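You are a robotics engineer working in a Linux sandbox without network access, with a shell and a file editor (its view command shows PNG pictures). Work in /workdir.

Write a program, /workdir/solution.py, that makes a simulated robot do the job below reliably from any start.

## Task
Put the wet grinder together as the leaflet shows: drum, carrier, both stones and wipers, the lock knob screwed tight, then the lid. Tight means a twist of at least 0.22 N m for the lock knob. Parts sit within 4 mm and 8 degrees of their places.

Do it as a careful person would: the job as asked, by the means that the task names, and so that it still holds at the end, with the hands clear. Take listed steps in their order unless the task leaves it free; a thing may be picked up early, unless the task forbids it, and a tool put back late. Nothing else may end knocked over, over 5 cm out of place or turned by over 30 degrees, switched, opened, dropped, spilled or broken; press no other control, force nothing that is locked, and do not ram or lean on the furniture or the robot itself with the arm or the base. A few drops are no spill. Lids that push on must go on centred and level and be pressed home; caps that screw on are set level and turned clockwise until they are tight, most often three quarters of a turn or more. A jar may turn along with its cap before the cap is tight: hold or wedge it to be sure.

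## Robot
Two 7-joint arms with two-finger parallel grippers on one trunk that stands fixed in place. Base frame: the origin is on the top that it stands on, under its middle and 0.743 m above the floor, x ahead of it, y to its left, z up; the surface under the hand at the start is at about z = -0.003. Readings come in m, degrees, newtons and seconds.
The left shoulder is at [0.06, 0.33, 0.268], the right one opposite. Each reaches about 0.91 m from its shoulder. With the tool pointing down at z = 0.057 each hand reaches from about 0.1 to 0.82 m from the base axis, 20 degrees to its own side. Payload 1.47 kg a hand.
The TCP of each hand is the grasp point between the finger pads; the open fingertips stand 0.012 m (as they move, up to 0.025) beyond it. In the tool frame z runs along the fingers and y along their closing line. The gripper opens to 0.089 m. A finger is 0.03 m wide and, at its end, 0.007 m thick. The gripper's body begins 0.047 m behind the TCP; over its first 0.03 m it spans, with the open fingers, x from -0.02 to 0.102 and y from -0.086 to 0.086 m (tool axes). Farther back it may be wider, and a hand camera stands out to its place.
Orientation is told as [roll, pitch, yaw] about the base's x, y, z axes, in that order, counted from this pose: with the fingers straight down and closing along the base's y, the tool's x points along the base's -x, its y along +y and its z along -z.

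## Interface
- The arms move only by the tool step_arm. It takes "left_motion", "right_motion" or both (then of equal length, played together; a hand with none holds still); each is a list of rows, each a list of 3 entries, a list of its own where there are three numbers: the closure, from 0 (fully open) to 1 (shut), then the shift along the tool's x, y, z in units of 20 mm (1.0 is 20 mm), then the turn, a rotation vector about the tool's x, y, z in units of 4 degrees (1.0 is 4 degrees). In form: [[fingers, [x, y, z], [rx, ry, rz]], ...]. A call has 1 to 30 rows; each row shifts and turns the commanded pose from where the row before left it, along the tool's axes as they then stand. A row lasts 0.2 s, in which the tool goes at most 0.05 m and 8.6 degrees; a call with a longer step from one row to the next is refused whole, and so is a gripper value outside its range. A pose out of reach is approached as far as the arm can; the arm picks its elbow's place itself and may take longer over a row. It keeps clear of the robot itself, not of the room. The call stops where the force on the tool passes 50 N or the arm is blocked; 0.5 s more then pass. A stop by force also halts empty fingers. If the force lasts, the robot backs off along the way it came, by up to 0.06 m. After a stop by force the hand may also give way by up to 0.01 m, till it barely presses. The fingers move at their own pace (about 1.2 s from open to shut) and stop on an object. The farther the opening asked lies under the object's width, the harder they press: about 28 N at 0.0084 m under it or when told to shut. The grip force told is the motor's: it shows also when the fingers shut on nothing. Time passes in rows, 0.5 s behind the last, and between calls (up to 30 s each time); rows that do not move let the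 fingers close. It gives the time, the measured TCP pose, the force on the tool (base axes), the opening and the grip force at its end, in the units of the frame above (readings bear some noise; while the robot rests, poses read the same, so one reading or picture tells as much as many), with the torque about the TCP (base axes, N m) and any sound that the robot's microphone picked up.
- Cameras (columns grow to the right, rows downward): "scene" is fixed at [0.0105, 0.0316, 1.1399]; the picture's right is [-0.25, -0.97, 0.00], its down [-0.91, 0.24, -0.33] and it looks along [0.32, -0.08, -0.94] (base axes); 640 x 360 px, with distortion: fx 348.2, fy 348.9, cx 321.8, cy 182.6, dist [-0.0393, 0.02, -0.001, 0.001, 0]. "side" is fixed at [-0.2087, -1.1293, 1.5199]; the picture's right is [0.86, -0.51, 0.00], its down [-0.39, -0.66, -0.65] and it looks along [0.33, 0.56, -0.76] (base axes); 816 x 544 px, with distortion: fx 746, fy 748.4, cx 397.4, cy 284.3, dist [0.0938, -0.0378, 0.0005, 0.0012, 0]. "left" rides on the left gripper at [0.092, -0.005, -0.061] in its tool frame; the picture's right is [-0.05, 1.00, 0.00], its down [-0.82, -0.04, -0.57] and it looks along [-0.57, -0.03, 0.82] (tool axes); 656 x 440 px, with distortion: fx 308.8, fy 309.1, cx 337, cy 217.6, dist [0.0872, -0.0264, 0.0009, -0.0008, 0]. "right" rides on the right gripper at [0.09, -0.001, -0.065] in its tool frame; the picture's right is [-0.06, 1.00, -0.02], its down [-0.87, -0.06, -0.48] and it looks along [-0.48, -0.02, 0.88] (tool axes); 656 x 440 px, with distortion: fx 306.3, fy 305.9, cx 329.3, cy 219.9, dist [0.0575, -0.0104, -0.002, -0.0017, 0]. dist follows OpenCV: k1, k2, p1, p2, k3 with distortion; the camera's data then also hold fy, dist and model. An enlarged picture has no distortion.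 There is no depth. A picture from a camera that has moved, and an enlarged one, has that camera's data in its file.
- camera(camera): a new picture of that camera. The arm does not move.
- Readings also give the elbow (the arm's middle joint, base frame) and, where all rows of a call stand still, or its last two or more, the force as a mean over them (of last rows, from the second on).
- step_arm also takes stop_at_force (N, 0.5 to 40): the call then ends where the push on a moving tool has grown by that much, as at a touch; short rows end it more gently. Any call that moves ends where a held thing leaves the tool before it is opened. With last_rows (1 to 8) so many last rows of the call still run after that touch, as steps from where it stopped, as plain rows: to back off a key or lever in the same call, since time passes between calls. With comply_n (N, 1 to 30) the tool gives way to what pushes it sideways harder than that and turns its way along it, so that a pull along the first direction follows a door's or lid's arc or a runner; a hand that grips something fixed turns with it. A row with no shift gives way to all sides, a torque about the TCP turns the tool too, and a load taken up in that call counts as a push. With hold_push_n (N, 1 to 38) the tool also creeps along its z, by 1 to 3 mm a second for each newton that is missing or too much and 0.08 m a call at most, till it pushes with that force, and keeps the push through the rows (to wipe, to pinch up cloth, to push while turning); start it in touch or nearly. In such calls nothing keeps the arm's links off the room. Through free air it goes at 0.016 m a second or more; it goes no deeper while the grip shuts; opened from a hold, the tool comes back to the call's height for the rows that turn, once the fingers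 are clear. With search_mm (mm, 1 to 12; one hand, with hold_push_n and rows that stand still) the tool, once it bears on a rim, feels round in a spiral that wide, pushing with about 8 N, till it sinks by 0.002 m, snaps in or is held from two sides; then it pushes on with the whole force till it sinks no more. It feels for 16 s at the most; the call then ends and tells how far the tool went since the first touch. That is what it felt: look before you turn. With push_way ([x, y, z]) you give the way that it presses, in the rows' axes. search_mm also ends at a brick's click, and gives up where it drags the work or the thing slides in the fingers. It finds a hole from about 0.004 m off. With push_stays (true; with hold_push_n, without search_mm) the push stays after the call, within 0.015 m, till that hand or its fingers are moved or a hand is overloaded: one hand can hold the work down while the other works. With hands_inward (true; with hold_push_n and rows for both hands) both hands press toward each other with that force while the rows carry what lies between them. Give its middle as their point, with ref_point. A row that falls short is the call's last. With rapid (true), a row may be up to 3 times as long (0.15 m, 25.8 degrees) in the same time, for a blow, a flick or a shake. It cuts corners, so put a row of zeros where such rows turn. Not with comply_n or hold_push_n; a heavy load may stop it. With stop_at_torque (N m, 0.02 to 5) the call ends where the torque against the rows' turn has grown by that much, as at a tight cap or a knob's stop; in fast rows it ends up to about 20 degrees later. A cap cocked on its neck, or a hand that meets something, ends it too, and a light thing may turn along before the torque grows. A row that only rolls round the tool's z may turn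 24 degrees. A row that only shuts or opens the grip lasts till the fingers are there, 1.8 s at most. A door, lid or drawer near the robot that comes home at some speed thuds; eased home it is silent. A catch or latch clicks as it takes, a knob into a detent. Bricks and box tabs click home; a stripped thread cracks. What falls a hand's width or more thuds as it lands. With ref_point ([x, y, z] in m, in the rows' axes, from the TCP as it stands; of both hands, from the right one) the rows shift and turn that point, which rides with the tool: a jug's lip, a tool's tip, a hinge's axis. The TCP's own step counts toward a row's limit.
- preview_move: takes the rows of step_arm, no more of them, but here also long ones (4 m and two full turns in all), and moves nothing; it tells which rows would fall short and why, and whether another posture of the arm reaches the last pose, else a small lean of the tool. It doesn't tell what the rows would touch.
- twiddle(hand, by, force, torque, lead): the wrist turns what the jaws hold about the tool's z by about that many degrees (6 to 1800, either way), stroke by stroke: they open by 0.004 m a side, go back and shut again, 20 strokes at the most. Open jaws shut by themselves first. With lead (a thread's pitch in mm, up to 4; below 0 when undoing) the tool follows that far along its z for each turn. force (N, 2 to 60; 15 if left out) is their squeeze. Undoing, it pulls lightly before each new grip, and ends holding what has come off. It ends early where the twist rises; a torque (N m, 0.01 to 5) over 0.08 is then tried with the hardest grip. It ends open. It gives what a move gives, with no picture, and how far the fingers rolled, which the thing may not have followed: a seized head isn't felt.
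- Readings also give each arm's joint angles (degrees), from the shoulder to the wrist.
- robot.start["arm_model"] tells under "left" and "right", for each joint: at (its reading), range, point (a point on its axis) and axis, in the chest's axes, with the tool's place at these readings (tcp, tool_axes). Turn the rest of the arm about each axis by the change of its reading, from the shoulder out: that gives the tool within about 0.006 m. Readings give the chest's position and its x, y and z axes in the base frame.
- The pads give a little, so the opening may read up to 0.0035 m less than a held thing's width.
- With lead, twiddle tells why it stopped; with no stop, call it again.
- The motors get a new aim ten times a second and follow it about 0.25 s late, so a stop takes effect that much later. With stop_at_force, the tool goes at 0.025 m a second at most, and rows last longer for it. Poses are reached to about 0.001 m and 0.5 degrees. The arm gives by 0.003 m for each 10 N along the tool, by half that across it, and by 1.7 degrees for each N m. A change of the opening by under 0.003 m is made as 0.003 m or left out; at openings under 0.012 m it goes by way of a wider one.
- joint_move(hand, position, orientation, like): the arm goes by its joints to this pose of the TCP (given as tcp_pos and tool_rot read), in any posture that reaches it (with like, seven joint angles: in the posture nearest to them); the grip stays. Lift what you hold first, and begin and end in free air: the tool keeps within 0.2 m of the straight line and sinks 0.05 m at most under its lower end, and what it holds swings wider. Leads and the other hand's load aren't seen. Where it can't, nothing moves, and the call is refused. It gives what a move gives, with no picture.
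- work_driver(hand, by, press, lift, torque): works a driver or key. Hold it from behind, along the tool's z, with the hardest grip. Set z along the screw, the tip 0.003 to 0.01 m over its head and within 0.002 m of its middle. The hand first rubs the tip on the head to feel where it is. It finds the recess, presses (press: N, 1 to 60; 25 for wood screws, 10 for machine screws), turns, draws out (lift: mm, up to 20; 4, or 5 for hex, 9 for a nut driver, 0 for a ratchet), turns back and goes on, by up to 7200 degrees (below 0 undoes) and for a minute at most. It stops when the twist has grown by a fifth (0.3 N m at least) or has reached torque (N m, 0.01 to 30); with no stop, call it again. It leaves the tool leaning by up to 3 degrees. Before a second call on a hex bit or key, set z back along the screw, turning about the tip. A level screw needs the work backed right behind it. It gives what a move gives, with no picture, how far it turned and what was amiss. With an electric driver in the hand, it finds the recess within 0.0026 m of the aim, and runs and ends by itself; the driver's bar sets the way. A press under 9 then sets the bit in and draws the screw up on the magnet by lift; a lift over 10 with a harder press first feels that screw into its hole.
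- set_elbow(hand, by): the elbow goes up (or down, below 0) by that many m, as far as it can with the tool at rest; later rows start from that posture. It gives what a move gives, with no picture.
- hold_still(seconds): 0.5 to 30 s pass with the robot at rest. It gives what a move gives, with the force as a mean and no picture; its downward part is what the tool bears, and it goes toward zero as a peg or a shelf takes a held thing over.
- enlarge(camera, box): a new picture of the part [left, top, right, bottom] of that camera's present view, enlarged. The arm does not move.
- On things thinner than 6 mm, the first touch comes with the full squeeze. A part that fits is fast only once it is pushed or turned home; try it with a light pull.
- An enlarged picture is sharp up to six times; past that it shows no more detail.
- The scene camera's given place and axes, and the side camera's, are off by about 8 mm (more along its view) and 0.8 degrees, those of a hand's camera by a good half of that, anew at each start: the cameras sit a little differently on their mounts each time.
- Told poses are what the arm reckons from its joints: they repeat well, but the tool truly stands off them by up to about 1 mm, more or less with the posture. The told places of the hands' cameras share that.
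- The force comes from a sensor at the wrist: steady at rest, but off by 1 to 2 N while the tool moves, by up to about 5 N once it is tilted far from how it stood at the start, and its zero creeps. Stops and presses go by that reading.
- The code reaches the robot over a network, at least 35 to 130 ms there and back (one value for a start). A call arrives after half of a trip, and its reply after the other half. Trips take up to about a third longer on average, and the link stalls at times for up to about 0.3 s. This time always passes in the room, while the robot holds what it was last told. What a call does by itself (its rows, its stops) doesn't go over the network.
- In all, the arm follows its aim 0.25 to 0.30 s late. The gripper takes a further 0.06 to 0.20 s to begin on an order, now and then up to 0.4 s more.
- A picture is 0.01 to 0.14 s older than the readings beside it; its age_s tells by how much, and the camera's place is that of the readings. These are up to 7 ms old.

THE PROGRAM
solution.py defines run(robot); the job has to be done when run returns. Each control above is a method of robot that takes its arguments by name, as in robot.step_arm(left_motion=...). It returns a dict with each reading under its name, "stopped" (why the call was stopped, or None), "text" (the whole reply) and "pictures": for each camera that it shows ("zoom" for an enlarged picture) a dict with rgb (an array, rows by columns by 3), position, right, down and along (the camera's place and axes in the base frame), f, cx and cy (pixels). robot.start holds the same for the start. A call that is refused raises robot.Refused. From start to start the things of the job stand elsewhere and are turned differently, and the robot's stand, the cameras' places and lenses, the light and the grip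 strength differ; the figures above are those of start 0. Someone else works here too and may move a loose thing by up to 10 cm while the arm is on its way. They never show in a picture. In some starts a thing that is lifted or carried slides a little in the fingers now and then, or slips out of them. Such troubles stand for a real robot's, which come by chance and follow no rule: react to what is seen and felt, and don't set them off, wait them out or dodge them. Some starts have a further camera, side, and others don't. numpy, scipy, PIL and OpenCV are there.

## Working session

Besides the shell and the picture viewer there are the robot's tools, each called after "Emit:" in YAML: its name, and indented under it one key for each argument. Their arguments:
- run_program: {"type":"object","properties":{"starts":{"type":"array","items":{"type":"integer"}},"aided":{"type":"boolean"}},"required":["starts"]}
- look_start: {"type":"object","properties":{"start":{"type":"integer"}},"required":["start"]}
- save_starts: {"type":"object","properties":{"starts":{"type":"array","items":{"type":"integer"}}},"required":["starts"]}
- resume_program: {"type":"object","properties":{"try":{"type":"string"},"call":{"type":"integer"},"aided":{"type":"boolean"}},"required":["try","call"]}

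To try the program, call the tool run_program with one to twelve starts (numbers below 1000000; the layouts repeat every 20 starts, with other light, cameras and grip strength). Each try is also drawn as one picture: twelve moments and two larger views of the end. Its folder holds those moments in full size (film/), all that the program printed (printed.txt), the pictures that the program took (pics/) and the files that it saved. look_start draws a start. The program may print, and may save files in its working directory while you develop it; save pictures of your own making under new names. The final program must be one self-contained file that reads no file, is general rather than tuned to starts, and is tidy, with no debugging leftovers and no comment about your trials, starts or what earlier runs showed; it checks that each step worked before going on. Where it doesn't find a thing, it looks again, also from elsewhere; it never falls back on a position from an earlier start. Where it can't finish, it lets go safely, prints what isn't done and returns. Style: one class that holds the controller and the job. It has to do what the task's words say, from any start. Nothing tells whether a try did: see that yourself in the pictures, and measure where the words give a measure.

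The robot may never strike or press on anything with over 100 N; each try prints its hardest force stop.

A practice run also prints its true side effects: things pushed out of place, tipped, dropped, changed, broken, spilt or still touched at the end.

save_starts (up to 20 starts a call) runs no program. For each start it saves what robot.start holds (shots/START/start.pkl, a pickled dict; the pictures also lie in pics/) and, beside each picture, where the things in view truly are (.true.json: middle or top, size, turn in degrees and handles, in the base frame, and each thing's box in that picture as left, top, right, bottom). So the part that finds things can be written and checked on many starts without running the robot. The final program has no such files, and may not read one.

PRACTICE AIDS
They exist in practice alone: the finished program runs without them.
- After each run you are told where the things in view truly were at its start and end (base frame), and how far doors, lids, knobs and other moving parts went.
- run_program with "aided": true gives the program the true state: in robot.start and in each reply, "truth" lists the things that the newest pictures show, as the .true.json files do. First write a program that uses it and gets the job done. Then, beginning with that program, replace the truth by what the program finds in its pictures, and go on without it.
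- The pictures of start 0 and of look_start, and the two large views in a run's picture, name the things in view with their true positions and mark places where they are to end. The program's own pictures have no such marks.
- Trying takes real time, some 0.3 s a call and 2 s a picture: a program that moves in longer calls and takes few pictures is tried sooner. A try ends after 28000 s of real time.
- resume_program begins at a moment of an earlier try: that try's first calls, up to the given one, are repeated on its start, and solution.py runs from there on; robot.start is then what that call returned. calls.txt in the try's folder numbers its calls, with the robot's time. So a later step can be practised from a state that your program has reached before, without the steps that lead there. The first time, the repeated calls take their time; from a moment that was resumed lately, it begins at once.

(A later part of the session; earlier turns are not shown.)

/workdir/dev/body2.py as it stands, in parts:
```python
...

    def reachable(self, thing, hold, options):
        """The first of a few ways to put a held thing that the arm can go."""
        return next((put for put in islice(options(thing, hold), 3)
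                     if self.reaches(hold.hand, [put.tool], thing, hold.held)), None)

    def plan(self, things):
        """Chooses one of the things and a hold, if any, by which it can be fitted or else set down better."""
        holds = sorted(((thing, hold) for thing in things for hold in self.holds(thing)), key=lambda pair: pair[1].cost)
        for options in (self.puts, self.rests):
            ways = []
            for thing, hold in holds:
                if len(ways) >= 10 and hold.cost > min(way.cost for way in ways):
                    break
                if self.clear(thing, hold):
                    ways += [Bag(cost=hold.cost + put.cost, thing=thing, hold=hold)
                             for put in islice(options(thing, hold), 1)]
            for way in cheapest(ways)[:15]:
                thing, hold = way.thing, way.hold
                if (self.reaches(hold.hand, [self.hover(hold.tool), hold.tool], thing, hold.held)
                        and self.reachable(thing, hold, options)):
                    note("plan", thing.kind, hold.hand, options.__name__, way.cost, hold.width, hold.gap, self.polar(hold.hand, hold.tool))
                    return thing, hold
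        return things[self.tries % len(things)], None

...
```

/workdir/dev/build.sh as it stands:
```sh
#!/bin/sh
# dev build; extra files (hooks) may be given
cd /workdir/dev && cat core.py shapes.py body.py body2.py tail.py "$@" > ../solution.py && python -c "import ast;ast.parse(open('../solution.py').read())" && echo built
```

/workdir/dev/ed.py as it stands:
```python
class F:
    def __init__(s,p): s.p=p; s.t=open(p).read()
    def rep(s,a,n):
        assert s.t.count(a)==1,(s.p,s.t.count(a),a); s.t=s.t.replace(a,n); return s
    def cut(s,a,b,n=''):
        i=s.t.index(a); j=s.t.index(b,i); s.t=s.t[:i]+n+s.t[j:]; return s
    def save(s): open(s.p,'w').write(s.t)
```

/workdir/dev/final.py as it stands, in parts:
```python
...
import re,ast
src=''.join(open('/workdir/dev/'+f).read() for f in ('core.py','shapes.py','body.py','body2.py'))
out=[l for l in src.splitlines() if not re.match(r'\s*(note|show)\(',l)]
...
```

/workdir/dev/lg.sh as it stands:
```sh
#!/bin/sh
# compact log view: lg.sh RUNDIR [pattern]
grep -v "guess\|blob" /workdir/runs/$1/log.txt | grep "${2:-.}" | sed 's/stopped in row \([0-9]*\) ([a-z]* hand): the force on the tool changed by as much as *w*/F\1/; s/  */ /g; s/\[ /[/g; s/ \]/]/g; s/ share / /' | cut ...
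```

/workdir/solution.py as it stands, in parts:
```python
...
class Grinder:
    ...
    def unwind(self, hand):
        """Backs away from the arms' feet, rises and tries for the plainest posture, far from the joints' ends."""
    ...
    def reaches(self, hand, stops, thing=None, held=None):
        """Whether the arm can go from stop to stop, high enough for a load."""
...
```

```bash
cd /workdir/dev && cat > p1.py <<'E'
from ed import F
F('body2.py').cut('    def reachable(self, thing, hold, options):','    def plan(self, things):','''    def reachable(self, thing, hold, options):
        """The first of a few ways to put a thing that the arm can go, if need be after unwinding with it."""
        ways = list(islice(options(thing, hold), 3))
        for number, way in enumerate(ways * (2 if thing.hand else 1)):
            if number == len(ways):
                self.unwind(hold.hand)
            if self.reaches(hold.hand, [way.tool], thing, hold.held):
                return way
        return None

''').save()
E
python p1.py; python final.py; cat final.py; wc -l ../solution.py; sed -n 1,420p ../solution.py
```

```text
1562 lines
# builds the final solution.py: no dev tail, no note/show lines
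import re,ast
src=''.join(open('/workdir/dev/'+f).read() for f in ('core.py','shapes.py','body.py','body2.py'))
out=[l for l in src.splitlines() if not re.match(r'\s*(note|show)\(',l)]
txt='\n'.join(out).rstrip()+'\n'; tree=ast.parse(txt)
open('/workdir/solution.py','w').write(txt)
for n,l in enumerate(out,1):
    if len(l)>120 or re.search(r'\b(note|show)\(',l): print(n,len(l),l.strip())
names={}
for x in ast.walk(tree):
    for k in (getattr(x,'id',None),getattr(x,'attr',None)):
        if k and isinstance(getattr(x,'ctx',None),ast.Load): names[k]=1
for x in ast.walk(tree):
    if isinstance(x,ast.FunctionDef):
        if x.name not in names and x.name!='__init__': print('unused def',x.name)
        loads={y.id for y in ast.walk(x) if isinstance(y,ast.Name) and isinstance(y.ctx,ast.Load)}
        st={y.id for y in ast.walk(x) if isinstance(y,ast.Name) and isinstance(y.ctx,ast.Store)}|{a.arg for a in x.args.args}
        if st-loads-{'_','self'}: print('unused in',x.name,st-loads-{'_','self'})
print(len(out),'lines')
1562 ../solution.py
"""Assembles a table-top wet grinder: drum, carrier, stones, wipers, lock knob and lid.

Every part is found in the hand cameras by fitting the edges of its shape to the picture.
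Shapes are given in mm at nominal size; the size of the actual set is measured on the base.
"""
from contextlib import suppress
from functools import cache
from itertools import combinations_with_replacement, islice, product
from types import SimpleNamespace as Bag

import cv2
import numpy as np
from scipy.spatial import ConvexHull
from scipy.spatial.transform import Rotation

# ---------------------------------------------------------------- poses

DOWN = np.diag([-1.0, 1.0, -1.0])
UP = np.array([0.0, 0.0, 1.0])


def rot(degrees):
    return Rotation.from_rotvec(degrees, degrees=True).as_matrix()


def rotvec(R):
    return Rotation.from_matrix(R[:3, :3]).as_rotvec(degrees=True)


def pose(R=np.eye(3), p=(0, 0, 0)):
    T = np.eye(4)
    T[:3, :3], T[:3, 3] = R, p
    return T


def shift(x=0.0, y=0.0, z=0.0):
    return pose(p=(x, y, z))


def turn(x=0.0, y=0.0, z=0.0):
    return pose(rot([x, y, z]))


def nudge(step):
    """The pose for a shift in mm and a turn in degrees."""
    return pose(rot(step[3:6]), np.asarray(step[:3]) / 1000)


def sized(scale):
    return np.diag([scale, scale, scale, 1.0])


def inv(T):
    return np.linalg.inv(T)


def apply(T, points):
    return np.asarray(points) @ T[:3, :3].T + T[:3, 3]


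def norm(v):
    return np.linalg.norm(v, axis=-1)


def heading(v):
    return np.degrees(np.arctan2(v[1], v[0]))


def angle(a, b):
    return np.degrees(np.arctan2(norm(np.cross(a, b)), a @ b))


def wrap(degrees, period=360.0):
    return (degrees + period / 2) % period - period / 2


def align(a, b):
    """The smallest rotation that takes direction a to direction b."""
    axis = np.cross(a, b)
    return rot(axis / max(norm(axis), 1e-12) * angle(a, b))


def between(A, B, share):
    D = inv(A) @ B
    return A @ pose(rot(rotvec(D) * share), D[:3, 3] * share)


def facing(yaw, lean=(0, 0, 0)):
    """The tool pointing down, turned by yaw and then leaned by a rotation vector."""
    return rot(lean) @ rot([0, 0, yaw]) @ DOWN


def lattice(*axes):
    return np.stack(np.meshgrid(*axes, indexing="ij"), -1).reshape(-1, len(axes))


# ---------------------------------------------------------------- shapes

def box(x0, x1, y0, y1, z0, z1):
    return np.array([[x, y, z] for x in (x0, x1) for y in (y0, y1) for z in (z0, z1)], float)


def lathe(profile, sides=48):
    a = np.arange(sides) * 2 * np.pi / sides
    return np.vstack([np.c_[r * np.cos(a), r * np.sin(a), np.full(sides, z)] for r, z in profile])


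def slab(half_x, half_y, radii, levels, steps=4):
    """A rectangle with round corners at each (inset, z) of levels."""
    a = (np.arange(4)[:, None] + np.linspace(0, 1, steps + 1)).ravel() * np.pi / 2
    radius = np.repeat(np.broadcast_to(radii, 4), steps + 1)[:, None]
    middles = np.repeat([[1, 1], [-1, 1], [-1, -1], [1, -1]], steps + 1, 0) * ([half_x, half_y] - radius)
    return np.vstack([np.c_[middles + (radius - inset) * np.c_[np.cos(a), np.sin(a)], np.full(len(a), z)]
                      for inset, z in levels])


def extrude(outline_yz, x0, x1):
    return np.array([[x, y, z] for x in (x0, x1) for y, z in outline_yz], float)


def paired(solids):
    """The solids and their copies half a turn about z."""
    return [*solids, *(solid * [-1, -1, 1] for solid in solids)]


def make_model(solids, loops=(), bulk=(), step=2.0):
    """Edge samples and faces of convex solids.

    Loops are closed lines on faces that look up. Bulk takes room and hides things, but is not fitted.
    """
    parts = [*solids, *bulk]
    corners = np.vstack([*parts, *loops])
    planes, edges, first = [], [], 0
    for k, solid in enumerate(parts):
        hull = ConvexHull(solid)
        faces = hull.equations
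        planes.append(np.unique(np.round(faces, 5), axis=0))
        for f, (triangle, neighbours) in enumerate(zip(hull.simplices + first, hull.neighbors)):
            for c, g in enumerate(neighbours):
                if g > f and faces[f, :3] @ faces[g, :3] < 0.9999:
                    edges.append((triangle[c - 1], triangle[c - 2], k, *faces[f, :3], *faces[g, :3]))
        first += len(solid)
    for loop in loops:
        edges += [(first + c, first + (c + 1) % len(loop), -1, *UP, *UP) for c in range(len(loop))]
        first += len(loop)
    edges = np.array(edges)
    i, j, owner = edges[:, :3].astype(int).T
    length = norm(corners[j] - corners[i])
    count = np.maximum(1, np.round(length / np.where(owner < len(solids), step, 4))).astype(int)
    e = np.repeat(np.arange(len(edges)), count)
    t = np.concatenate([(np.arange(n) + 0.5) / n for n in count])[:, None]
    points = corners[i[e]] * (1 - t) + corners[j[e]] * t
    shown = owner[e] < len(solids)
    for k, faces in enumerate(planes):
        shown &= ((points @ faces[:, :3].T + faces[:, 3]).max(1) > 0.05) | (owner[e] == k) | (owner[e] < 0)
    e = e[shown]
    return Bag(points=points[shown] / 1000, along=(corners[j[e]] - corners[i[e]]) / length[e, None],
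               n1=edges[e, 3:6], n2=edges[e, 6:9], drawn=owner[e] < 0,
               weight=np.minimum(1, length[e] / count[e] / step), cloud=points / 1000, corners=corners / 1000,
               solids=[s / 1000 for s in parts], planes=[faces * [1, 1, 1, 0.001] for faces in planes],
               bounds=np.array([[s.min(0), s.max(0)] for s in parts]) / 1000)


def clearance(model, points, limit=0.02):
    """About how near the points come to the model, up to a limit; below zero inside."""
    points = points[((points > model.bounds.min((0, 1)) - limit) & (points < model.bounds.max((0, 1)) + limit)).all(1)]
    for faces, (low, high) in zip(model.planes, model.bounds if len(points) else ()):
        near = points[((points > low - limit) & (points < high + limit)).all(1)]
        if len(near):
            limit = min(limit, (near @ faces[:, :3].T + faces[:, 3]).max(1).min())
        if limit < 0:
            break
    return limit


def hidden(model, eye, points):
    """Which sight lines from the eye to the points pass through the model."""
    ray = points - eye
    end = 1 - 0.0004 / norm(ray)
    hit = np.zeros(len(points), bool)
    for faces in model.planes:
        rate = ray @ faces[:, :3].T
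        t = -(faces[:, :3] @ eye + faces[:, 3] + 0.00005) / np.where(np.abs(rate) < 1e-12, 1e-12, rate)
        enter, leave = np.where(rate < 0, t, 0).max(1), np.where(rate >= 0, t, 1e9).min(1)
        hit |= (0 < enter) & (enter < leave) & (enter < end)
    return hit


# ---------------------------------------------------------------- pictures

def camera_pose(picture):
    U, _, Vt = np.linalg.svd(np.c_[picture["right"], picture["down"], picture["along"]])
    return pose(U @ Vt, picture["position"])


def make_view(picture):
    return Bag(rgb=picture["rgb"], told=camera_pose(picture), f=picture["f"],
               centre=np.array([picture["cx"], picture["cy"]]) - 0.5, screens=[],
               image=cv2.GaussianBlur(np.sqrt(picture["rgb"].astype(np.float32) / 255), (0, 0), 0.8))


def project(view, points):
    """Pixels of points that are given in the camera's frame."""
    return points[..., :2] / np.maximum(points[..., 2:], 1e-3) * view.f + view.centre


def inside(view, pixels, margin=3):
    return ((pixels > margin) & (pixels < np.array(view.rgb.shape[1::-1]) - 1 - margin)).all(-1)


def sample(image, pixels):
    pixels = pixels.astype(np.float32)
    return cv2.remap(image, pixels[..., 0], pixels[..., 1], cv2.INTER_LINEAR, borderMode=cv2.BORDER_REPLICATE)


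def shrunk(view, factor):
    """A view at a lower resolution."""
    rgb = cv2.resize(view.rgb, None, fx=factor, fy=factor, interpolation=cv2.INTER_AREA)
    return Bag(**{**vars(view), "rgb": rgb, "f": view.f * factor, "centre": (view.centre + 0.5) * factor - 0.5})


def blur(image, sigma):
    return cv2.GaussianBlur(image, (0, 0), sigma)


def tint_map(rgb, weights):
    """A weighted sum of red less green, green less blue, brightness and speckle."""
    red, green, blue = np.log(rgb.astype(np.float32) + 4).transpose(2, 0, 1)
    speckle = np.sqrt(np.abs(cv2.cornerMinEigenVal(green, 3)))
    return np.dstack([red - green, green - blue, green, speckle]) @ np.float32(weights)


def silhouette(view, solids, M, size):
    """The pixels that convex solids (M: solids to camera) cover in a picture of a size."""
    mask = np.zeros(size, np.uint8)
    for solid in solids:
        points = apply(M, solid)
        if points[:, 2].min() > 0.01:
            cv2.fillConvexPoly(mask, cv2.convexHull(np.int32(project(view, points) * 8)), 255, cv2.LINE_AA, 3)
    return mask.astype(np.float32) / 255


def outline(view, model, M):
    """The edge samples of a model (M: model to camera) that a view shows, their pixels and pixel normals."""
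    eye = inv(M)[:3, 3]
    front1, front2 = (((eye - model.points) * n).sum(1) > 0 for n in (model.n1, model.n2))
    k = np.flatnonzero((front1 != front2) | (front1 & model.drawn))
    k = k[inside(view, project(view, apply(M, model.points[k])))]
    k = k[~hidden(model, eye, model.points[k])]
    for screen, to_screen in view.screens:
        k = k[~hidden(screen, to_screen[:3, 3], apply(to_screen @ M, model.points[k]))]
    pixels = project(view, apply(M, model.points[k]))
    tangent = project(view, apply(M, model.points[k] + model.along[k] * 1e-4)) - pixels
    return k, pixels, tangent[:, ::-1] * [1, -1] / np.maximum(norm(tangent), 1e-9)[:, None]


def edge_offsets(image, pixels, normals, reach, margin):
    """How far along each normal the likeliest edge lies, and how strong it is.

    An edge counts only as far as it stands out from the calmer of its margins, so speckle does not.
    """
    count = int(np.ceil(reach))
    steps = np.arange(-count, count + 1)
    line = pixels[:, None] + np.arange(-count - margin - 3, count + margin + 4)[:, None] * normals[:, None]
    profile = sum(sample(image, line + a * normals[:, None, ::-1] * [1, -1]) for a in range(-2, 3)) / 5
    slope = norm(profile[:, 2:] - profile[:, :-2]) / 2
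    k = np.arange(len(steps)) + margin + 2
    before, here, after = slope[:, k - 1], slope[:, k], slope[:, k + 1]
    total = np.pad(slope.cumsum(1), ((0, 0), (1, 0)))
    unrest = np.minimum(total[:, k - 2] - total[:, k - 2 - margin], total[:, k + 3 + margin] - total[:, k + 3]) / margin
    strength = np.maximum(0, here - 2.5 * np.maximum(0, unrest - 0.003))
    strength *= (here >= before) & (here > after) & (here > 0.004)
    best = np.arange(len(pixels)), (np.sqrt(strength) * np.exp(-1.1 * (steps / reach) ** 2)).argmax(1)
    bend = np.minimum(before[best] - 2 * here[best] + after[best], -1e-9)
    return steps[best[1]] + np.clip(0.5 * (before[best] - after[best]) / bend, -1, 1), strength[best]


def narrowing(widest, narrowest):
    """Reaches for the rounds of a fit."""
    return [*np.geomspace(widest, narrowest, 2 + int(3.2 * np.log(widest / narrowest))), narrowest]


def fit(sights, place, spread, reaches):
    """Fits models to the edges in views.

    sights lists (view, model); place(x) gives each one's model-to-camera matrix; spread is how far each
    entry of x is expected to stray from zero; reaches tells, round by round, how many mm away edges are
    sought. Returns x and, for each sight, how much outline it shows and how much of that lies on an edge.
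    """
    x, prior = np.zeros(len(spread)), np.diag(1 / np.asarray(spread, float) ** 2)
    for reach in reaches:
        shown, agreed = np.zeros((2, len(sights)))
        Ms = np.array(place(x))
        dMs = np.array([np.array(place(x + 1e-3 * e)) - Ms for e in np.eye(len(x))]) * 1e3
        rows = [np.zeros((0, len(x) + 2))]
        for n, ((view, model), M) in enumerate(zip(sights, Ms)):
            k, pixels, normals = outline(view, model, M)
            if len(k) < 5:
                continue
            points = np.c_[model.points[k], np.ones(len(k))]
            seen = points @ M[:3].T
            per_mm = view.f / seen[:, 2].mean() / 1000
            window = max(1.5, reach * per_mm)
            offset, strength = edge_offsets(view.image, pixels, normals, window, 3 + int(4 * per_mm))
            lever = np.c_[normals, -(normals * seen[:, :2]).sum(1) / seen[:, 2]] * view.f / seen[:, 2:]
            jacobian = np.einsum("ka,jab,kb->kj", lever, dMs[:, n, :3], points, optimize=True)
            weight = 0.2 * np.minimum(1, strength / 0.02) * model.weight[k]
            rows.append(np.c_[jacobian * 3 / window, offset * 3 / window, weight])
            shown[n] = model.weight[k].sum()
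            agreed[n] = model.weight[k] @ ((strength > 0.006) & (np.abs(offset) < 0.7 * window))
        rows = np.vstack(rows)
        A, b, step = rows[:, :-2], rows[:, -2], np.zeros(len(x))
        for harshness in (0.3, 0.3, 1, 1, 1):
            weighted = A.T * rows[:, -1] / (1 + harshness * (b - A @ step) ** 2)
            step = np.linalg.solve(weighted @ A + prior, weighted @ b - prior @ x)
        x = x + step
    return x, shown, agreed


# ---------------------------------------------------------------- the parts and the robot

OPEN = 88.8  # the gripper's full opening


def base_model():
    flats = np.vstack([box(-x, x, -y, y, 153.5, 165.5) for x, y in ((3.95, 3.65), (5.35, 1.46))])
    panel = slab(68.16, 36.69, [32.7, 17.7, 17.7, 32.7], [(0, 106.6), (0, 108.65), (1.8, 110.45)]) + [0, 153.6, 0]
    return make_model(
        [lathe([(62.8, 64.3), (62.8, 71.3)], 32), lathe([(5.57, 71.3), (5.57, 153.5)], 16), flats,
         lathe([(3.68, 165.5), (3.68, 176.65), (2.33, 178)], 16), panel],
        bulk=[slab(99, 156, 50, [(0, 0), (0, 63)], 2) + [0, 57, 0],
              slab(80, 49, 25, [(0, 63), (0, 98), (8, 105)], 2) + [0, 153.6, 0]], step=1.5)


def drum_model():
    wall = lathe([(87, 0), (87, 106), (88, 0), (89, 106)], 24).reshape(4, 24, 3)
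    return make_model(
        [lathe([(11.05, 10.6), (11.05, 78.2)], 24)],
        [lathe([(89.23, 106.3)], 64), lathe([(86.28, 106.3)], 64), lathe([(85.47, 10.6)], 64),
         lathe([(6.44, 78.2)], 24)],
        [lathe([(86, 0), (86, 10.5)], 24), *(wall[:, [k - 1, k]].reshape(-1, 3) for k in range(24))])


def carrier_model():
    half = [box(-19.92, 19.92, 25.97, 29.43, 0, 79.53), box(-72.8, 72.8, 25.97, 29.43, 0, 7.5),
            box(-6.4, 6.4, 29.43, 42.1, 53, 66.4), box(-7.36, 7.36, 42.1, 74.42, 52.4, 67.06)]
    for x0, x1 in ((15.74, 20.28), (68.52, 73)):
        prong = extrude([(4.54, 0), (26.5, 0), (26.5, 13.7), (14.7, 35.5), (10.35, 35.5), (4.54, 26.4)], x0, x1)
        half += [prong, prong * [1, -1, 1], box(x0, x1, -4.54, 4.54, 0, 13.15)]
    hole = box(-6.04, 6.04, -4.19, 4.19, 79.53, 79.53)[[0, 2, 6, 4]]
    slot = box(-4.64, 4.64, 43.53, 73.19, 67.06, 67.06)[[0, 2, 6, 4]]
    return make_model([box(-11.97, 11.97, -25.97, 25.97, 67.5, 79.53), *paired(half)], [hole, *paired([slot])])


def stone_model():
    roller = lathe([(22.26, -20.88), (23.08, -20.06), (23.08, 20.06), (22.26, 20.88)], 32)
    axle = lathe([(3.61, -30.35), (3.61, 30.35)], 16)
    return make_model([roller[:, [2, 0, 1]], axle[:, [2, 0, 1]]], step=1.5)


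def wiper_model():
    head = slab(6.44, 16.64, 1.62, [(1.62, -17.2), (0, -15.6), (0, -1.62), (1.62, 0)], 2)
    return make_model([head, box(-1.81, 1.81, -12, 12, -83, -16)], step=1.5)


def knob_model():
    lobes = np.radians(np.arange(6) * 60)[:, None]
    rim = (11.74 * np.exp(1j * lobes) + 5.8 * np.exp(1j * (lobes + np.radians([-30, -15, 0, 15, 30])))).ravel()
    body = [np.c_[rim.real, rim.imag, np.full(len(rim), z)] for z in (6.86, 20.05)]
    return make_model([np.vstack([*body, lathe([(14.55, 21.93)], 24)])], bulk=[lathe([(9, 0), (9, 6.8)], 8)], step=1.0)


def lid_model():
    """The clear rim counts for little, since the drum's lip shows through it."""
    model = make_model([lathe([(90.64, 8.5), (90.64, 9)], 64), lathe([(11.04, 26.2), (8.34, 30.1)], 24),
                        lathe([(8.34, 30.1), (11.35, 43.3), (10.73, 44.7)], 24)],
                       bulk=[lathe([(82, 0), (82, 8.4)], 24)], step=1.5)
    model.weight[norm(model.points[:, :2]) > 0.05] *= 0.15
    return model


def holder_model():
    return make_model([box(-124.8, 124.8, -38.7, 38.7, 0, 10)],
                      bulk=[box(x - 8, x + 8, -20, 20, 10, 37) for x in (-55, -103.6)], step=4.0)


def fingertip(gap):
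    """How far the fingertips stand beyond the TCP at an opening, both in mm."""
    return np.sqrt(55 ** 2 - (gap / 2 - 9) ** 2) - 29.7


@cache
def hand_model(gap):
    """The gripper with its camera in the tool's frame, at an opening in mm."""
    y, tip = gap / 2, fingertip(gap)

    def plate(half, y0, y1, end, corner):
        return slab(half, 20, corner, [(0, y + y0), (0, y + y1)], 3)[:, [0, 2, 1]] + [0, 0, tip + end - 20]

    def link(outline_yz):
        swing = rot([-np.degrees(np.arcsin((y - 9) / 55)), 0, 0])
        return extrude(outline_yz, -1, 1) @ swing.T

    side = [plate(14.64, 0, 1.95, -1.28, 2.7), plate(15.9, 1.95, 6.9, 0, 3.8), plate(7.7, 6.9, 14, -10.3, 2)]
    links = [box(-16, 16, y - 0.1, y + 7, tip - 42, tip - 34),
             extrude(np.add([(7, -30), (14, -30), (33, -58), (27, -68), (4, -50)], [y, tip]), -8, 8),
             link([(-6, -5), (20, 5), (29, 44), (22, 55), (-6, 60)]) * [7, 1, 1] + [0, 35, -90.9],
             link([(-6, -5), (6, -5), (6, 61), (-6, 61)]) * [16, 1, 1] + [0, 20, -75.9]]
    body = [np.vstack([box(-24, 24, -30, 30, -60, -47), box(-30, 30, -50, 50, -100, -80), lathe([(40, -150)], 8)]),
            box(-57, -30, -18, 18, -121, -83), box(76, 113, -24, 24, -102, -60), box(30, 100, -16, 16, -150, -100),
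            lathe([(48, -150), (85, -210), (85, -300)], 8)]
    return make_model(paired(side), bulk=[*paired(links), *body], step=1.0)


def stand_model():
    """The camera pole and the feet of the arms, in the base frame."""
    foot = [lathe([(66, 0), (66, 20), (58, 200)], 12), box(-75, 75, -75, 75, 0, 6)]
    return make_model([], bulk=[lathe([(55, 0), (55, 90)], 12), box(-120, 66, -30, 30, 80, 120),
                                box(-150, 24, -24, 24, 120, 600),
                                *(solid + [60, y, 0] for solid in foot for y in (-330, 330))])
```

```bash
cd /workdir/dev && cp ../solution.py final_v2.py && ./build.sh
```

```text
built
```

Emit:
run_program:
  starts: [407,408,410,411,412,413,414,415,416,417,418,405]

```text
start 407: the program ran to its end; ended at 2607 s after 1066 calls; force stops 0; side effects: wg drum was dropped, not set down; picture: runs/044_start407/film.png
truly, at the start (base frame, m): wet grinder base middle [0.424, -0.251, 0.093], turned -92.0 degrees; grinder drum middle [0.425, 0.011, 0.052], turned -101.0 degrees; roller carrier middle [0.39, -0.489, 0.038], turned -61.0 degrees; roller stone middle [0.178, 0.037, 0.031], turned -169.0 degrees; roller stone middle [0.195, -0.053, 0.032], turned -172.0 degrees; batter wiper middle [0.141, 0.14, 0.052], turned 103.0 degrees; batter wiper middle [0.164, 0.11, 0.052], turned -82.0 degrees; grinder lid middle [0.582, -0.545, 0.019], turned -82.0 degrees; lock knob middle [0.386, -0.665, 0.005], turned -73.0 degrees; roller holder middle [0.176, 0.049, 0.013], turned -79.0 degrees
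truly, at the end (base frame, m): wet grinder base middle [0.424, -0.251, 0.093], turned -91.0 degrees; grinder drum middle [0.361, -0.25, 0.133], turned 97.0 degrees; roller carrier middle [0.361, -0.25, 0.134], turned -92.0 degrees; roller stone middle [0.358, -0.3, 0.112], turned -92.0 degrees; roller stone middle [0.362, -0.202, 0.112], turned -92.0 degrees; batter wiper middle [0.295, -0.247, 0.137], turned -93.0 degrees; batter wiper middle [0.425, -0.252, 0.137], turned -93.0 degrees; grinder lid middle [0.361, -0.25, 0.211], turned 98.0 degrees; lock knob middle [0.361, -0.249, 0.192], turned 176.0 degrees
Trying again: stopped in row 3 (right hand): the held thing left the tool; the commanded pose is now the measured one
Trying again: stopped in row 12 (right hand): the held thing left the tool; the commanded pose is now the measured one
Trying again: the drum slipped out of the fingers
Trying again: the drum slipped out of the fingers
Trying again: stopped in row 25 (right hand): the held thing left the tool; the commanded pose is now the measured one
Trying again: stopped in row 5 (right hand): the held thing left the tool; the commanded pose is now the measured one
Trying again: stopped in row 7 (right hand): the held thing left the tool; the commanded pose is now the measured one
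Trying again: stopped in row 20 (right hand): the held thing left the tool; the commanded pose is now the measured one
The grinder is assembled.

start 408: the program ran to its end; ended at 1031 s after 401 calls; force stops 0; side effects: none; picture: runs/044_start408/film.png
truly, at the start (base frame, m): wet grinder base middle [0.497, -0.218, 0.088], turned -72.0 degrees; grinder drum middle [0.492, 0.061, 0.049], turned -74.0 degrees; roller carrier middle [0.374, -0.542, 0.035], turned -74.0 degrees; roller stone middle [0.21, 0.031, 0.028], turned -166.0 degrees; roller stone middle [0.231, -0.055, 0.028], turned -166.0 degrees; batter wiper middle [0.161, 0.162, 0.048], turned 100.0 degrees; batter wiper middle [0.167, 0.112, 0.048], turned 120.0 degrees; grinder lid middle [0.588, -0.538, 0.016], turned -66.0 degrees; lock knob middle [0.461, -0.655, 0.003], turned -55.0 degrees; roller holder middle [0.207, 0.043, 0.011], turned -76.0 degrees
truly, at the end (base frame, m): wet grinder base middle [0.497, -0.218, 0.088], turned -72.0 degrees; grinder drum middle [0.438, -0.237, 0.128], turned 131.0 degrees; roller carrier middle [0.438, -0.237, 0.129], turned -73.0 degrees; roller stone middle [0.425, -0.192, 0.107], turned -73.0 degrees; roller stone middle [0.452, -0.28, 0.107], turned 107.0 degrees; batter wiper middle [0.377, -0.256, 0.132], turned -72.0 degrees; batter wiper middle [0.498, -0.218, 0.132], turned 107.0 degrees; grinder lid middle [0.438, -0.238, 0.205], turned 101.0 degrees; lock knob middle [0.438, -0.237, 0.185], turned -169.0 degrees
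Trying again: the drum slipped out of the fingers
The grinder is assembled.

start 410: the program ran to its end; ended at 856 s after 321 calls; force stops 0; side effects: none; picture: runs/044_start410/film.png
truly, at the start (base frame, m): wet grinder base middle [0.396, -0.164, 0.088], turned -114.0 degrees; grinder drum middle [0.469, 0.164, 0.052], turned -133.0 degrees; roller carrier middle [0.282, -0.417, 0.038], turned -85.0 degrees; roller stone middle [0.172, 0.147, 0.032], turned 172.0 degrees; roller stone middle [0.16, 0.065, 0.032], turned 172.0 degrees; batter wiper middle [0.188, 0.264, 0.051], turned 82.0 degrees; batter wiper middle [0.181, 0.232, 0.051], turned 71.0 degrees; grinder lid middle [0.472, -0.409, 0.021], turned -92.0 degrees; lock knob middle [0.262, -0.584, 0.009], turned -90.0 degrees; roller holder middle [0.173, 0.159, 0.016], turned -98.0 degrees
truly, at the end (base frame, m): wet grinder base middle [0.396, -0.164, 0.088], turned -114.0 degrees; grinder drum middle [0.342, -0.142, 0.126], turned -129.0 degrees; roller carrier middle [0.342, -0.14, 0.127], turned -113.0 degrees; roller stone middle [0.325, -0.183, 0.106], turned 67.0 degrees; roller stone middle [0.362, -0.097, 0.106], turned -113.0 degrees; batter wiper middle [0.397, -0.164, 0.129], turned 66.0 degrees; batter wiper middle [0.288, -0.117, 0.129], turned -113.0 degrees; grinder lid middle [0.342, -0.141, 0.197], turned -84.0 degrees; lock knob middle [0.342, -0.141, 0.179], turned 125.0 degrees
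The grinder is assembled.

start 411: the program ran to its end; ended at 875 s after 344 calls; force stops 0; side effects: none; picture: runs/044_start411/film.png
truly, at the start (base frame, m): wet grinder base middle [0.43, 0.012, 0.095], turned -90.0 degrees; grinder drum middle [0.539, 0.278, 0.056], turned -90.0 degrees; roller carrier middle [0.269, -0.214, 0.042], turned -91.0 degrees; roller stone middle [0.383, 0.288, 0.036], turned 179.0 degrees; roller stone middle [0.382, 0.2, 0.036], turned 179.0 degrees; batter wiper middle [0.4, 0.396, 0.056], turned 73.0 degrees; batter wiper middle [0.385, 0.36, 0.056], turned 89.0 degrees; grinder lid middle [0.425, -0.357, 0.024], turned -93.0 degrees; lock knob middle [0.186, -0.332, 0.011], turned -89.0 degrees; roller holder middle [0.384, 0.3, 0.019], turned -91.0 degrees
truly, at the end (base frame, m): wet grinder base middle [0.43, 0.012, 0.095], turned -90.0 degrees; grinder drum middle [0.369, 0.012, 0.134], turned -33.0 degrees; roller carrier middle [0.369, 0.012, 0.135], turned -89.0 degrees; roller stone middle [0.37, -0.034, 0.114], turned 90.0 degrees; roller stone middle [0.369, 0.062, 0.114], turned 90.0 degrees; batter wiper middle [0.431, 0.013, 0.138], turned 91.0 degrees; batter wiper middle [0.306, 0.011, 0.138], turned 91.0 degrees; grinder lid middle [0.368, 0.013, 0.21], turned -65.0 degrees; lock knob middle [0.368, 0.012, 0.191], turned 86.0 degrees
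The grinder is assembled.

start 412: the program ran to its end; ended at 870 s after 348 calls; force stops 0; side effects: none; picture: runs/044_start412/film.png
truly, at the start (base frame, m): wet grinder base middle [0.364, -0.136, 0.094], turned -80.0 degrees; grinder drum middle [0.391, 0.154, 0.052], turned -93.0 degrees; roller carrier middle [0.252, -0.433, 0.037], turned -84.0 degrees; roller stone middle [0.097, 0.085, 0.031], turned -179.0 degrees; roller stone middle [0.112, -0.008, 0.031], turned 6.0 degrees; batter wiper middle [0.099, 0.232, 0.052], turned 100.0 degrees; batter wiper middle [0.099, 0.162, 0.052], turned 94.0 degrees; grinder lid middle [0.464, -0.475, 0.017], turned -76.0 degrees; lock knob middle [0.326, -0.574, 0.003], turned -85.0 degrees; wet grinder leaflet middle [0.704, -0.435, 0.124], turned -83.0 degrees; roller holder middle [0.104, 0.098, 0.012], turned -86.0 degrees
truly, at the end (base frame, m): wet grinder base middle [0.364, -0.136, 0.094], turned -80.0 degrees; grinder drum middle [0.299, -0.147, 0.136], turned -147.0 degrees; roller carrier middle [0.3, -0.146, 0.137], turned -79.0 degrees; roller stone middle [0.31, -0.197, 0.114], turned -80.0 degrees; roller stone middle [0.29, -0.096, 0.114], turned 100.0 degrees; batter wiper middle [0.366, -0.133, 0.14], turned -79.0 degrees; batter wiper middle [0.233, -0.159, 0.14], turned 100.0 degrees; grinder lid middle [0.299, -0.147, 0.217], turned -96.0 degrees; lock knob middle [0.299, -0.147, 0.196], turned -124.0 degrees
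The grinder is assembled.

start 413: the program ran to its end; ended at 876 s after 322 calls; force stops 0; side effects: none; picture: runs/044_start413/film.png
truly, at the start (base frame, m): wet grinder base middle [0.387, -0.196, 0.089], turned -98.0 degrees; grinder drum middle [0.441, 0.078, 0.049], turned -91.0 degrees; roller carrier middle [0.367, -0.452, 0.035], turned -77.0 degrees; roller stone middle [0.24, 0.075, 0.028], turned -159.0 degrees; roller stone middle [0.261, -0.014, 0.028], turned -159.0 degrees; batter wiper middle [0.179, 0.203, 0.049], turned 110.0 degrees; batter wiper middle [0.203, 0.14, 0.049], turned 111.0 degrees; grinder lid middle [0.554, -0.51, 0.016], turned -91.0 degrees; lock knob middle [0.28, -0.601, 0.003], turned -68.0 degrees; roller holder middle [0.225, 0.082, 0.011], turned -69.0 degrees
truly, at the end (base frame, m): wet grinder base middle [0.387, -0.196, 0.089], turned -98.0 degrees; grinder drum middle [0.325, -0.186, 0.129], turned 118.0 degrees; roller carrier middle [0.324, -0.186, 0.13], turned -98.0 degrees; roller stone middle [0.317, -0.235, 0.108], turned -98.0 degrees; roller stone middle [0.332, -0.137, 0.108], turned -98.0 degrees; batter wiper middle [0.388, -0.196, 0.133], turned -98.0 degrees; batter wiper middle [0.261, -0.177, 0.133], turned -99.0 degrees; grinder lid middle [0.324, -0.186, 0.207], turned -158.0 degrees; lock knob middle [0.324, -0.187, 0.187], turned -69.0 degrees
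The grinder is assembled.

start 414: the program ran to its end; ended at 885 s after 359 calls; force stops 0; side effects: none; picture: runs/044_start414/film.png
truly, at the start (base frame, m): wet grinder base middle [0.394, 0.084, 0.083], turned -79.0 degrees; grinder drum middle [0.475, 0.372, 0.047], turned -103.0 degrees; roller carrier middle [0.269, -0.183, 0.034], turned -76.0 degrees; roller stone middle [0.294, 0.358, 0.028], turned -166.0 degrees; roller stone middle [0.313, 0.279, 0.028], turned -170.0 degrees; batter wiper middle [0.267, 0.47, 0.046], turned 104.0 degrees; batter wiper middle [0.278, 0.423, 0.046], turned 104.0 degrees; grinder lid middle [0.481, -0.183, 0.016], turned -70.0 degrees; lock knob middle [0.418, -0.35, 0.004], turned -94.0 degrees; roller holder middle [0.291, 0.369, 0.012], turned -76.0 degrees; wet grinder leaflet middle [0.732, -0.19, 0.133], turned -80.0 degrees
truly, at the end (base frame, m): wet grinder base middle [0.394, 0.084, 0.083], turned -79.0 degrees; grinder drum middle [0.338, 0.072, 0.119], turned -117.0 degrees; roller carrier middle [0.338, 0.072, 0.12], turned -79.0 degrees; roller stone middle [0.33, 0.116, 0.1], turned 101.0 degrees; roller stone middle [0.348, 0.026, 0.1], turned 101.0 degrees; batter wiper middle [0.281, 0.062, 0.122], turned 101.0 degrees; batter wiper middle [0.395, 0.084, 0.122], turned 101.0 degrees; grinder lid middle [0.338, 0.073, 0.189], turned -124.0 degrees; lock knob middle [0.337, 0.073, 0.172], turned -112.0 degrees; roller holder middle [0.291, 0.369, 0.012], turned -76.0 degrees
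Trying again: stopped in row 6 (right hand): the held thing left the tool; the commanded pose is now the measured one
The grinder is assembled.

start 415: the program ran to its end; ended at 863 s after 322 calls; force stops 0; side effects: none; picture: runs/044_start415/film.png
truly, at the start (base frame, m): wet grinder base middle [0.456, -0.056, 0.082], turned -123.0 degrees; grinder drum middle [0.565, 0.253, 0.045], turned -111.0 degrees; roller carrier middle [0.29, -0.277, 0.032], turned -105.0 degrees; roller stone middle [0.363, 0.273, 0.026], turned 172.0 degrees; roller stone middle [0.367, 0.189, 0.026], turned -180.0 degrees; batter wiper middle [0.363, 0.406, 0.045], turned 104.0 degrees; batter wiper middle [0.356, 0.355, 0.045], turned 95.0 degrees; grinder lid middle [0.461, -0.415, 0.014], turned -92.0 degrees; lock knob middle [0.251, -0.392, 0.002], turned -95.0 degrees; roller holder middle [0.363, 0.285, 0.01], turned -93.0 degrees
truly, at the end (base frame, m): wet grinder base middle [0.456, -0.056, 0.082], turned -123.0 degrees; grinder drum middle [0.408, -0.023, 0.119], turned 94.0 degrees; roller carrier middle [0.407, -0.023, 0.12], turned -124.0 degrees; roller stone middle [0.433, 0.014, 0.1], turned 57.0 degrees; roller stone middle [0.383, -0.06, 0.1], turned 57.0 degrees; batter wiper middle [0.358, 0.01, 0.123], turned 56.0 degrees; batter wiper middle [0.457, -0.056, 0.123], turned 56.0 degrees; grinder lid middle [0.407, -0.024, 0.191], turned -94.0 degrees; lock knob middle [0.407, -0.024, 0.173], turned 136.0 degrees
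The grinder is assembled.

start 416: the program ran to its end; ended at 856 s after 337 calls; force stops 0; side effects: none; picture: runs/044_start416/film.png
truly, at the start (base frame, m): wet grinder base middle [0.428, 0.042, 0.085], turned -87.0 degrees; grinder drum middle [0.557, 0.284, 0.048], turned -106.0 degrees; roller carrier middle [0.305, -0.201, 0.035], turned -84.0 degrees; roller stone middle [0.262, 0.331, 0.029], turned -162.0 degrees; roller stone middle [0.286, 0.251, 0.029], turned -149.0 degrees; batter wiper middle [0.187, 0.443, 0.048], turned 108.0 degrees; batter wiper middle [0.194, 0.402, 0.048], turned 103.0 degrees; grinder lid middle [0.487, -0.255, 0.017], turned -69.0 degrees; lock knob middle [0.307, -0.354, 0.005], turned -84.0 degrees; roller holder middle [0.245, 0.336, 0.013], turned -64.0 degrees
truly, at the end (base frame, m): wet grinder base middle [0.428, 0.042, 0.085], turned -87.0 degrees; grinder drum middle [0.37, 0.039, 0.122], turned 101.0 degrees; roller carrier middle [0.37, 0.039, 0.123], turned -88.0 degrees; roller stone middle [0.37, 0.084, 0.103], turned 92.0 degrees; roller stone middle [0.372, -0.009, 0.103], turned 92.0 degrees; batter wiper middle [0.311, 0.037, 0.125], turned 92.0 degrees; batter wiper middle [0.43, 0.041, 0.125], turned 92.0 degrees; grinder lid middle [0.371, 0.039, 0.194], turned 55.0 degrees; lock knob middle [0.37, 0.039, 0.176], turned -135.0 degrees; roller holder middle [0.245, 0.336, 0.013], turned -64.0 degrees
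The grinder is assembled.

start 417: the program ran to its end; ended at 1013 s after 406 calls; force stops 0; side effects: none; picture: runs/044_start417/film.png
truly, at the start (base frame, m): wet grinder base middle [0.466, 0.095, 0.092], turned -114.0 degrees; grinder drum middle [0.566, 0.344, 0.052], turned -109.0 degrees; roller carrier middle [0.191, -0.121, 0.038], turned -101.0 degrees; roller stone middle [0.361, 0.431, 0.031], turned 165.0 degrees; roller stone middle [0.338, 0.344, 0.031], turned 165.0 degrees; batter wiper middle [0.394, 0.554, 0.052], turned 75.0 degrees; batter wiper middle [0.385, 0.519, 0.052], turned 69.0 degrees; grinder lid middle [0.419, -0.206, 0.019], turned -108.0 degrees; lock knob middle [0.129, -0.231, 0.006], turned -97.0 degrees; roller holder middle [0.364, 0.443, 0.014], turned -105.0 degrees; wet grinder leaflet middle [0.617, -0.321, 0.123], turned -103.0 degrees
truly, at the end (base frame, m): wet grinder base middle [0.466, 0.095, 0.092], turned -114.0 degrees; grinder drum middle [0.41, 0.121, 0.132], turned -47.0 degrees; roller carrier middle [0.409, 0.121, 0.133], turned 66.0 degrees; roller stone middle [0.43, 0.166, 0.111], turned -114.0 degrees; roller stone middle [0.39, 0.076, 0.111], turned 66.0 degrees; batter wiper middle [0.468, 0.095, 0.136], turned 66.0 degrees; batter wiper middle [0.351, 0.147, 0.136], turned 66.0 degrees; grinder lid middle [0.41, 0.121, 0.21], turned -70.0 degrees; lock knob middle [0.409, 0.121, 0.19], turned 137.0 degrees; roller holder middle [0.364, 0.443, 0.014], turned -105.0 degrees
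Trying again: stopped in row 28 (left hand): the held thing left the tool; the commanded pose is now the measured one
The grinder is assembled.

start 418: the program ran to its end; ended at 857 s after 345 calls; force stops 0; side effects: none; picture: runs/044_start418/film.png
truly, at the start (base frame, m): wet grinder base middle [0.345, 0.106, 0.091], turned -105.0 degrees; grinder drum middle [0.517, 0.29, 0.052], turned -98.0 degrees; roller carrier middle [0.22, -0.13, 0.037], turned -111.0 degrees; roller stone middle [0.299, 0.425, 0.03], turned 172.0 degrees; roller stone middle [0.287, 0.335, 0.031], turned -12.0 degrees; batter wiper middle [0.316, 0.551, 0.051], turned 82.0 degrees; batter wiper middle [0.307, 0.512, 0.051], turned 82.0 degrees; grinder lid middle [0.384, -0.268, 0.018], turned -114.0 degrees; lock knob middle [0.098, -0.209, 0.005], turned -142.0 degrees; roller holder middle [0.301, 0.437, 0.013], turned -98.0 degrees
truly, at the end (base frame, m): wet grinder base middle [0.345, 0.106, 0.091], turned -105.0 degrees; grinder drum middle [0.285, 0.123, 0.132], turned -57.0 degrees; roller carrier middle [0.284, 0.123, 0.133], turned 75.0 degrees; roller stone middle [0.296, 0.171, 0.111], turned 75.0 degrees; roller stone middle [0.27, 0.076, 0.111], turned -105.0 degrees; batter wiper middle [0.222, 0.139, 0.135], turned 75.0 degrees; batter wiper middle [0.346, 0.106, 0.135], turned 75.0 degrees; grinder lid middle [0.285, 0.123, 0.209], turned -67.0 degrees; lock knob middle [0.284, 0.123, 0.19], turned -144.0 degrees; roller holder middle [0.301, 0.437, 0.013], turned -98.0 degrees
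The grinder is assembled.

start 405: the program ran to its end; ended at 940 s after 379 calls; force stops 0; side effects: none; picture: runs/044_start405/film.png
truly, at the start (base frame, m): wet grinder base middle [0.442, 0.048, 0.088], turned -65.0 degrees; grinder drum middle [0.387, 0.36, 0.05], turned -61.0 degrees; roller carrier middle [0.322, -0.233, 0.037], turned -65.0 degrees; roller stone middle [0.204, 0.249, 0.031], turned -168.0 degrees; roller stone middle [0.229, 0.167, 0.031], turned -172.0 degrees; batter wiper middle [0.18, 0.365, 0.05], turned 102.0 degrees; batter wiper middle [0.185, 0.333, 0.05], turned 89.0 degrees; grinder lid middle [0.522, -0.202, 0.019], turned -86.0 degrees; lock knob middle [0.411, -0.334, 0.007], turned -72.0 degrees; roller holder middle [0.202, 0.26, 0.015], turned -78.0 degrees
truly, at the end (base frame, m): wet grinder base middle [0.442, 0.048, 0.088], turned -65.0 degrees; grinder drum middle [0.388, 0.022, 0.125], turned -73.0 degrees; roller carrier middle [0.388, 0.023, 0.126], turned -65.0 degrees; roller stone middle [0.407, -0.02, 0.106], turned 115.0 degrees; roller stone middle [0.368, 0.065, 0.106], turned 115.0 degrees; batter wiper middle [0.333, -0.003, 0.129], turned -65.0 degrees; batter wiper middle [0.442, 0.048, 0.129], turned -66.0 degrees; grinder lid middle [0.389, 0.024, 0.198], turned -35.0 degrees; lock knob middle [0.388, 0.023, 0.179], turned -158.0 degrees
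Trying again: the lid is no longer where it was
The grinder is assembled.
```

```bash
cd /workdir; dev/lg.sh 044_start407 "plan\|MISHAP\|unwound\|set down\|found\|grip \|lifted\|SOUND\|hold " 150 | grep -v "found \(lid\|knob\|wiper\|stone\|holder\)" | head -90
```

```text
[61] v000 found drum 0.87 [424.76 10.85 -6.04 0.1 -0.08]
[80] v003 found carrier 0.75 [389.97 -488.75 -7.03 0.13 118.74]
[92] unwound [49.6, -15.2, 1.3, 118.9, 1.2, 76.6, 59.1]
[125] plan drum right puts 0.1355 24.7496 40.7496 [0.5 43.05 0.08 76.87 0. -0.]
[133] grip 24.8 24.7496 20.5 [-0.4, -0.5, 0.7]
[134] v011 hold drum 0.82 [-0.33 0.11 -0.11 0.02 -0.02 0.05]
[135] lifted 22.7 [0.0, -0.3, -12.2] None
[137] MISHAP stopped in row 3 (right hand): the held thing left the tool; the commanded 
[187] v017 found carrier 0.76 [390.59 -489.44 -6.19 0.17 118.69]
[205] v019 found drum 0.85 [423.38 10.63 -6.2 0.09 1.68]
[207] plan drum right puts 0.1269 24.7496 40.7496 [0.5 43.14 0.08 78.54 -0. 0.]
[215] grip 23.1 24.7496 20.6 [0.0, -0.1, 0.2]
[216] v021 hold drum 0.76 [-0.03 -0.27 -0.15 0.01 -0.02 0.01]
[217] lifted 22.7 [0.1, -0.1, -11.9] None
[219] MISHAP stopped in row 12 (right hand): the held thing left the tool; the commanded
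[234] v023 found carrier 0.79 [390.72 -489.69 -6.54 0.21 118.65]
[280] v029 found drum 0.84 [427.61 -52.08 30.06 21.76 -1.04]
[282] plan drum right puts 2.0064 24.7496 40.7496 [0.48 40.26 0.12 288.75 -16.17 14.56]
[287] unwound [44.9, 18.4, 4.6, 87.2, -14.8, 91.8, -97.2]
[293] grip 24.8 24.7496 20.8 [-0.2, -1.5, 1.1]
[294] v031 hold drum 0.83 [0.07 0.15 -0.34 0.01 0.09 0.01]
[295] lifted 0.0 [0.1, -0.1, 0.0] stopped in row 7 (right hand): the held thing left the tool; the commanded 
[296] MISHAP the drum slipped out of the fingers
[346] v037 found carrier 0.82 [390.67 -489.61 -6.87 0.12 118.74]
[363] v039 found drum 0.86 [412.88 -27.99 -6.08 0.06 0.15]
[365] plan drum right puts 0.1792 24.7496 40.7496 [0.46 40.55 0.08 259.6 0. 0.]
[372] grip 24.8 24.7496 20.6 [0.3, 0.8, 0.1]
[373] v041 hold drum 0.81 [-0.02 0.28 -0.34 -0.09 0.04 0.04]
[374] lifted 0.0 [0.2, 0.6, -0.1] stopped in row 9 (right hand): the held thing left the tool; the commanded 
[375] MISHAP the drum slipped out of the fingers
[392] v043 found carrier 0.79 [390.41 -489.45 -6.77 0.16 118.73]
[439] v049 found drum 0.82 [412.88 -30.64 -6.14 0.12 1.83]
[441] plan drum right puts 0.2247 24.7496 40.7496 [0.46 40.3 0.08 261.53 0. -0.]
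[449] grip 23.1 24.7496 20.4 [0.9, 0.5, 0.0]
[450] v051 hold drum 0.83 [-0.02 0.3 0.06 -0.07 -0. 0.05]
[451] lifted 22.7 [0.3, 0.0, -12.0] None
[453] MISHAP stopped in row 25 (right hand): the held thing left the tool; the commanded
[539] v060 found drum 0.84 [355.76 -483.48 -5.65 0.13 1.81]
[547] v061 found carrier 0.82 [347.35 -805.6 -6.15 0.11 172.38]
[599] plan drum right puts 0.7974 24.7496 40.7496 [0.33 -27.44 0.08 179.26 0. 0.]
[608] grip 24.1 24.7496 20.5 [0.9, 0.4, -0.2]
[609] v066 hold drum 0.87 [-0.35 -0.02 -0.1 0.04 -0.03 -0.03]
[610] lifted 22.7 [0.7, -0.2, -12.4] None
[612] MISHAP stopped in row 5 (right hand): the held thing left the tool; the commanded 
[628] v068 found carrier 0.85 [347.41 -805.16 -6.42 0.01 172.38]
[673] v074 found drum 0.83 [358.22 -484.87 -6.23 0.07 0.26]
[675] plan drum right puts 0.3576 24.7496 40.7496 [0.34 -27.46 0.08 57.72 -0. 0.]
[683] grip 24.4 24.7496 21.1 [0.3, 0.8, -0.1]
[684] v076 hold drum 0.87 [-0.24 0. -0.2 -0.04 -0. -0.01]
[685] lifted 22.7 [0.8, 0.0, -12.4] None
[687] MISHAP stopped in row 7 (right hand): the held thing left the tool; the commanded 
[734] v082 found carrier 0.78 [347.49 -805.61 -6.83 0.14 172.3]
[747] v084 found drum 0.85 [352.81 -479.4 -5.96 0.14 -2.47]
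[749] plan drum right puts 0.2197 24.7496 40.7496 [0.33 -27.05 0.08 234.57 -0. 0.]
[756] grip 23.7 24.7496 21.0 [1.4, -1.5, -0.3]
[757] v086 hold drum 0.80 [0.32 -0.22 -0.27 0.02 0.02 0.01]
[758] lifted 22.7 [0.9, 0.2, -12.6] None
[760] SOUND thud
[760] MISHAP stopped in row 20 (right hand): the held thing left the tool; the commanded
[778] v088 found carrier 0.82 [347.26 -805.52 -6.56 0.09 172.29]
[879] v099 found drum 0.83 [360.86 -250.41 74.4 0.01 1.28]
[881] plan carrier right puts 2.6406 26.8774 42.8774 [0.55 -58.69 0.09 320.98 -5.67 -6.99]
[890] grip 26.8 26.8774 21.0 [0.9, 0.2, 0.3]
[891] v101 hold carrier 0.90 [0.13 0.02 0.11 -0.01 -0.03 -0.04]
[892] lifted 26.8 [0.9, 0.5, -2.0] None
[896] v102 hold carrier 0.85 [-0.3 0.04 -0. 0.03 -0.08 0.07]
[906] plan stone right puts 1.2334 51.739 67.739 [0.31 63.96 0.05 123.81 -0. -0.]
[914] grip 52.0 51.739 20.3 [0.8, 0.2, 0.1]
[915] v105 hold stone 0.94 [-0.16 -0.04 0.39 0.01 0.89 -0.35]
[916] lifted 52.0 [0.9, 0.3, -3.5] None
[919] v106 hold stone 0.88 [0.2 0.09 -0.17 -0.01 0.15 0.01]
[933] plan stone right puts 0.6534 51.739 67.739 [0.38 71.95 0.05 119.02 4.85 -8.74]
[940] grip 52.0 51.739 21.0 [1.0, 0.5, -0.3]
[941] v110 hold stone 0.94 [0. 0.09 0.07 0.04 0.57 0.03]
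[942] lifted 52.0 [1.0, 0.3, -3.2] None
[945] v111 hold stone 0.95 [-0.07 -0.41 0.14 0.07 0.32 0.11]
[959] plan wiper right puts 1.8672 14.4466 22.4466 [0.45 76.71 0.11 111.46 0. 0.]
[964] unwound [74.1, -5.7, 2.7, 109.5, 0.0, 76.2, 68.2]
[970] grip 14.8 14.4466 20.7 [0.9, 0.0, 0.1]
[971] v115 hold wiper 0.97 [-0.3 -0.42 0. 0.09 0.37 -0.43]
[972] lifted 14.4 [0.8, 0.3, -0.5] None
[975] v116 hold wiper 0.99 [1.14 0.15 -1.17 -0.24 -1.53 -0.3]
[987] plan wiper right puts 0.1947 14.4466 30.4466 [0.48 80.25 0.11 292.89 -0. 0.]
[996] grip 14.4 14.4466 21.0 [0.9, 0.3, -0.1]
[997] v120 hold wiper 1.00 [-0.31 0.05 0.74 -0.03 -1. -0.25]
[998] lifted 14.4 [0.6, 0.4, -0.3] None
[1002] v121 hold wiper 0.92 [-0.59 0.39 0.52 -0.33 0.21 0.24]
[1013] plan knob right puts 1.0538 33.5968 49.5968 [0.6 -65.57 0.03 318.52 -0. -0.]
[1023] grip 33.1 33.5968 21.2 [0.7, 0.3, -0.1]
[1024] v125 hold knob 1.00 [0.47 -0.42 -0.01 -0.24 0.76 0.15]
```

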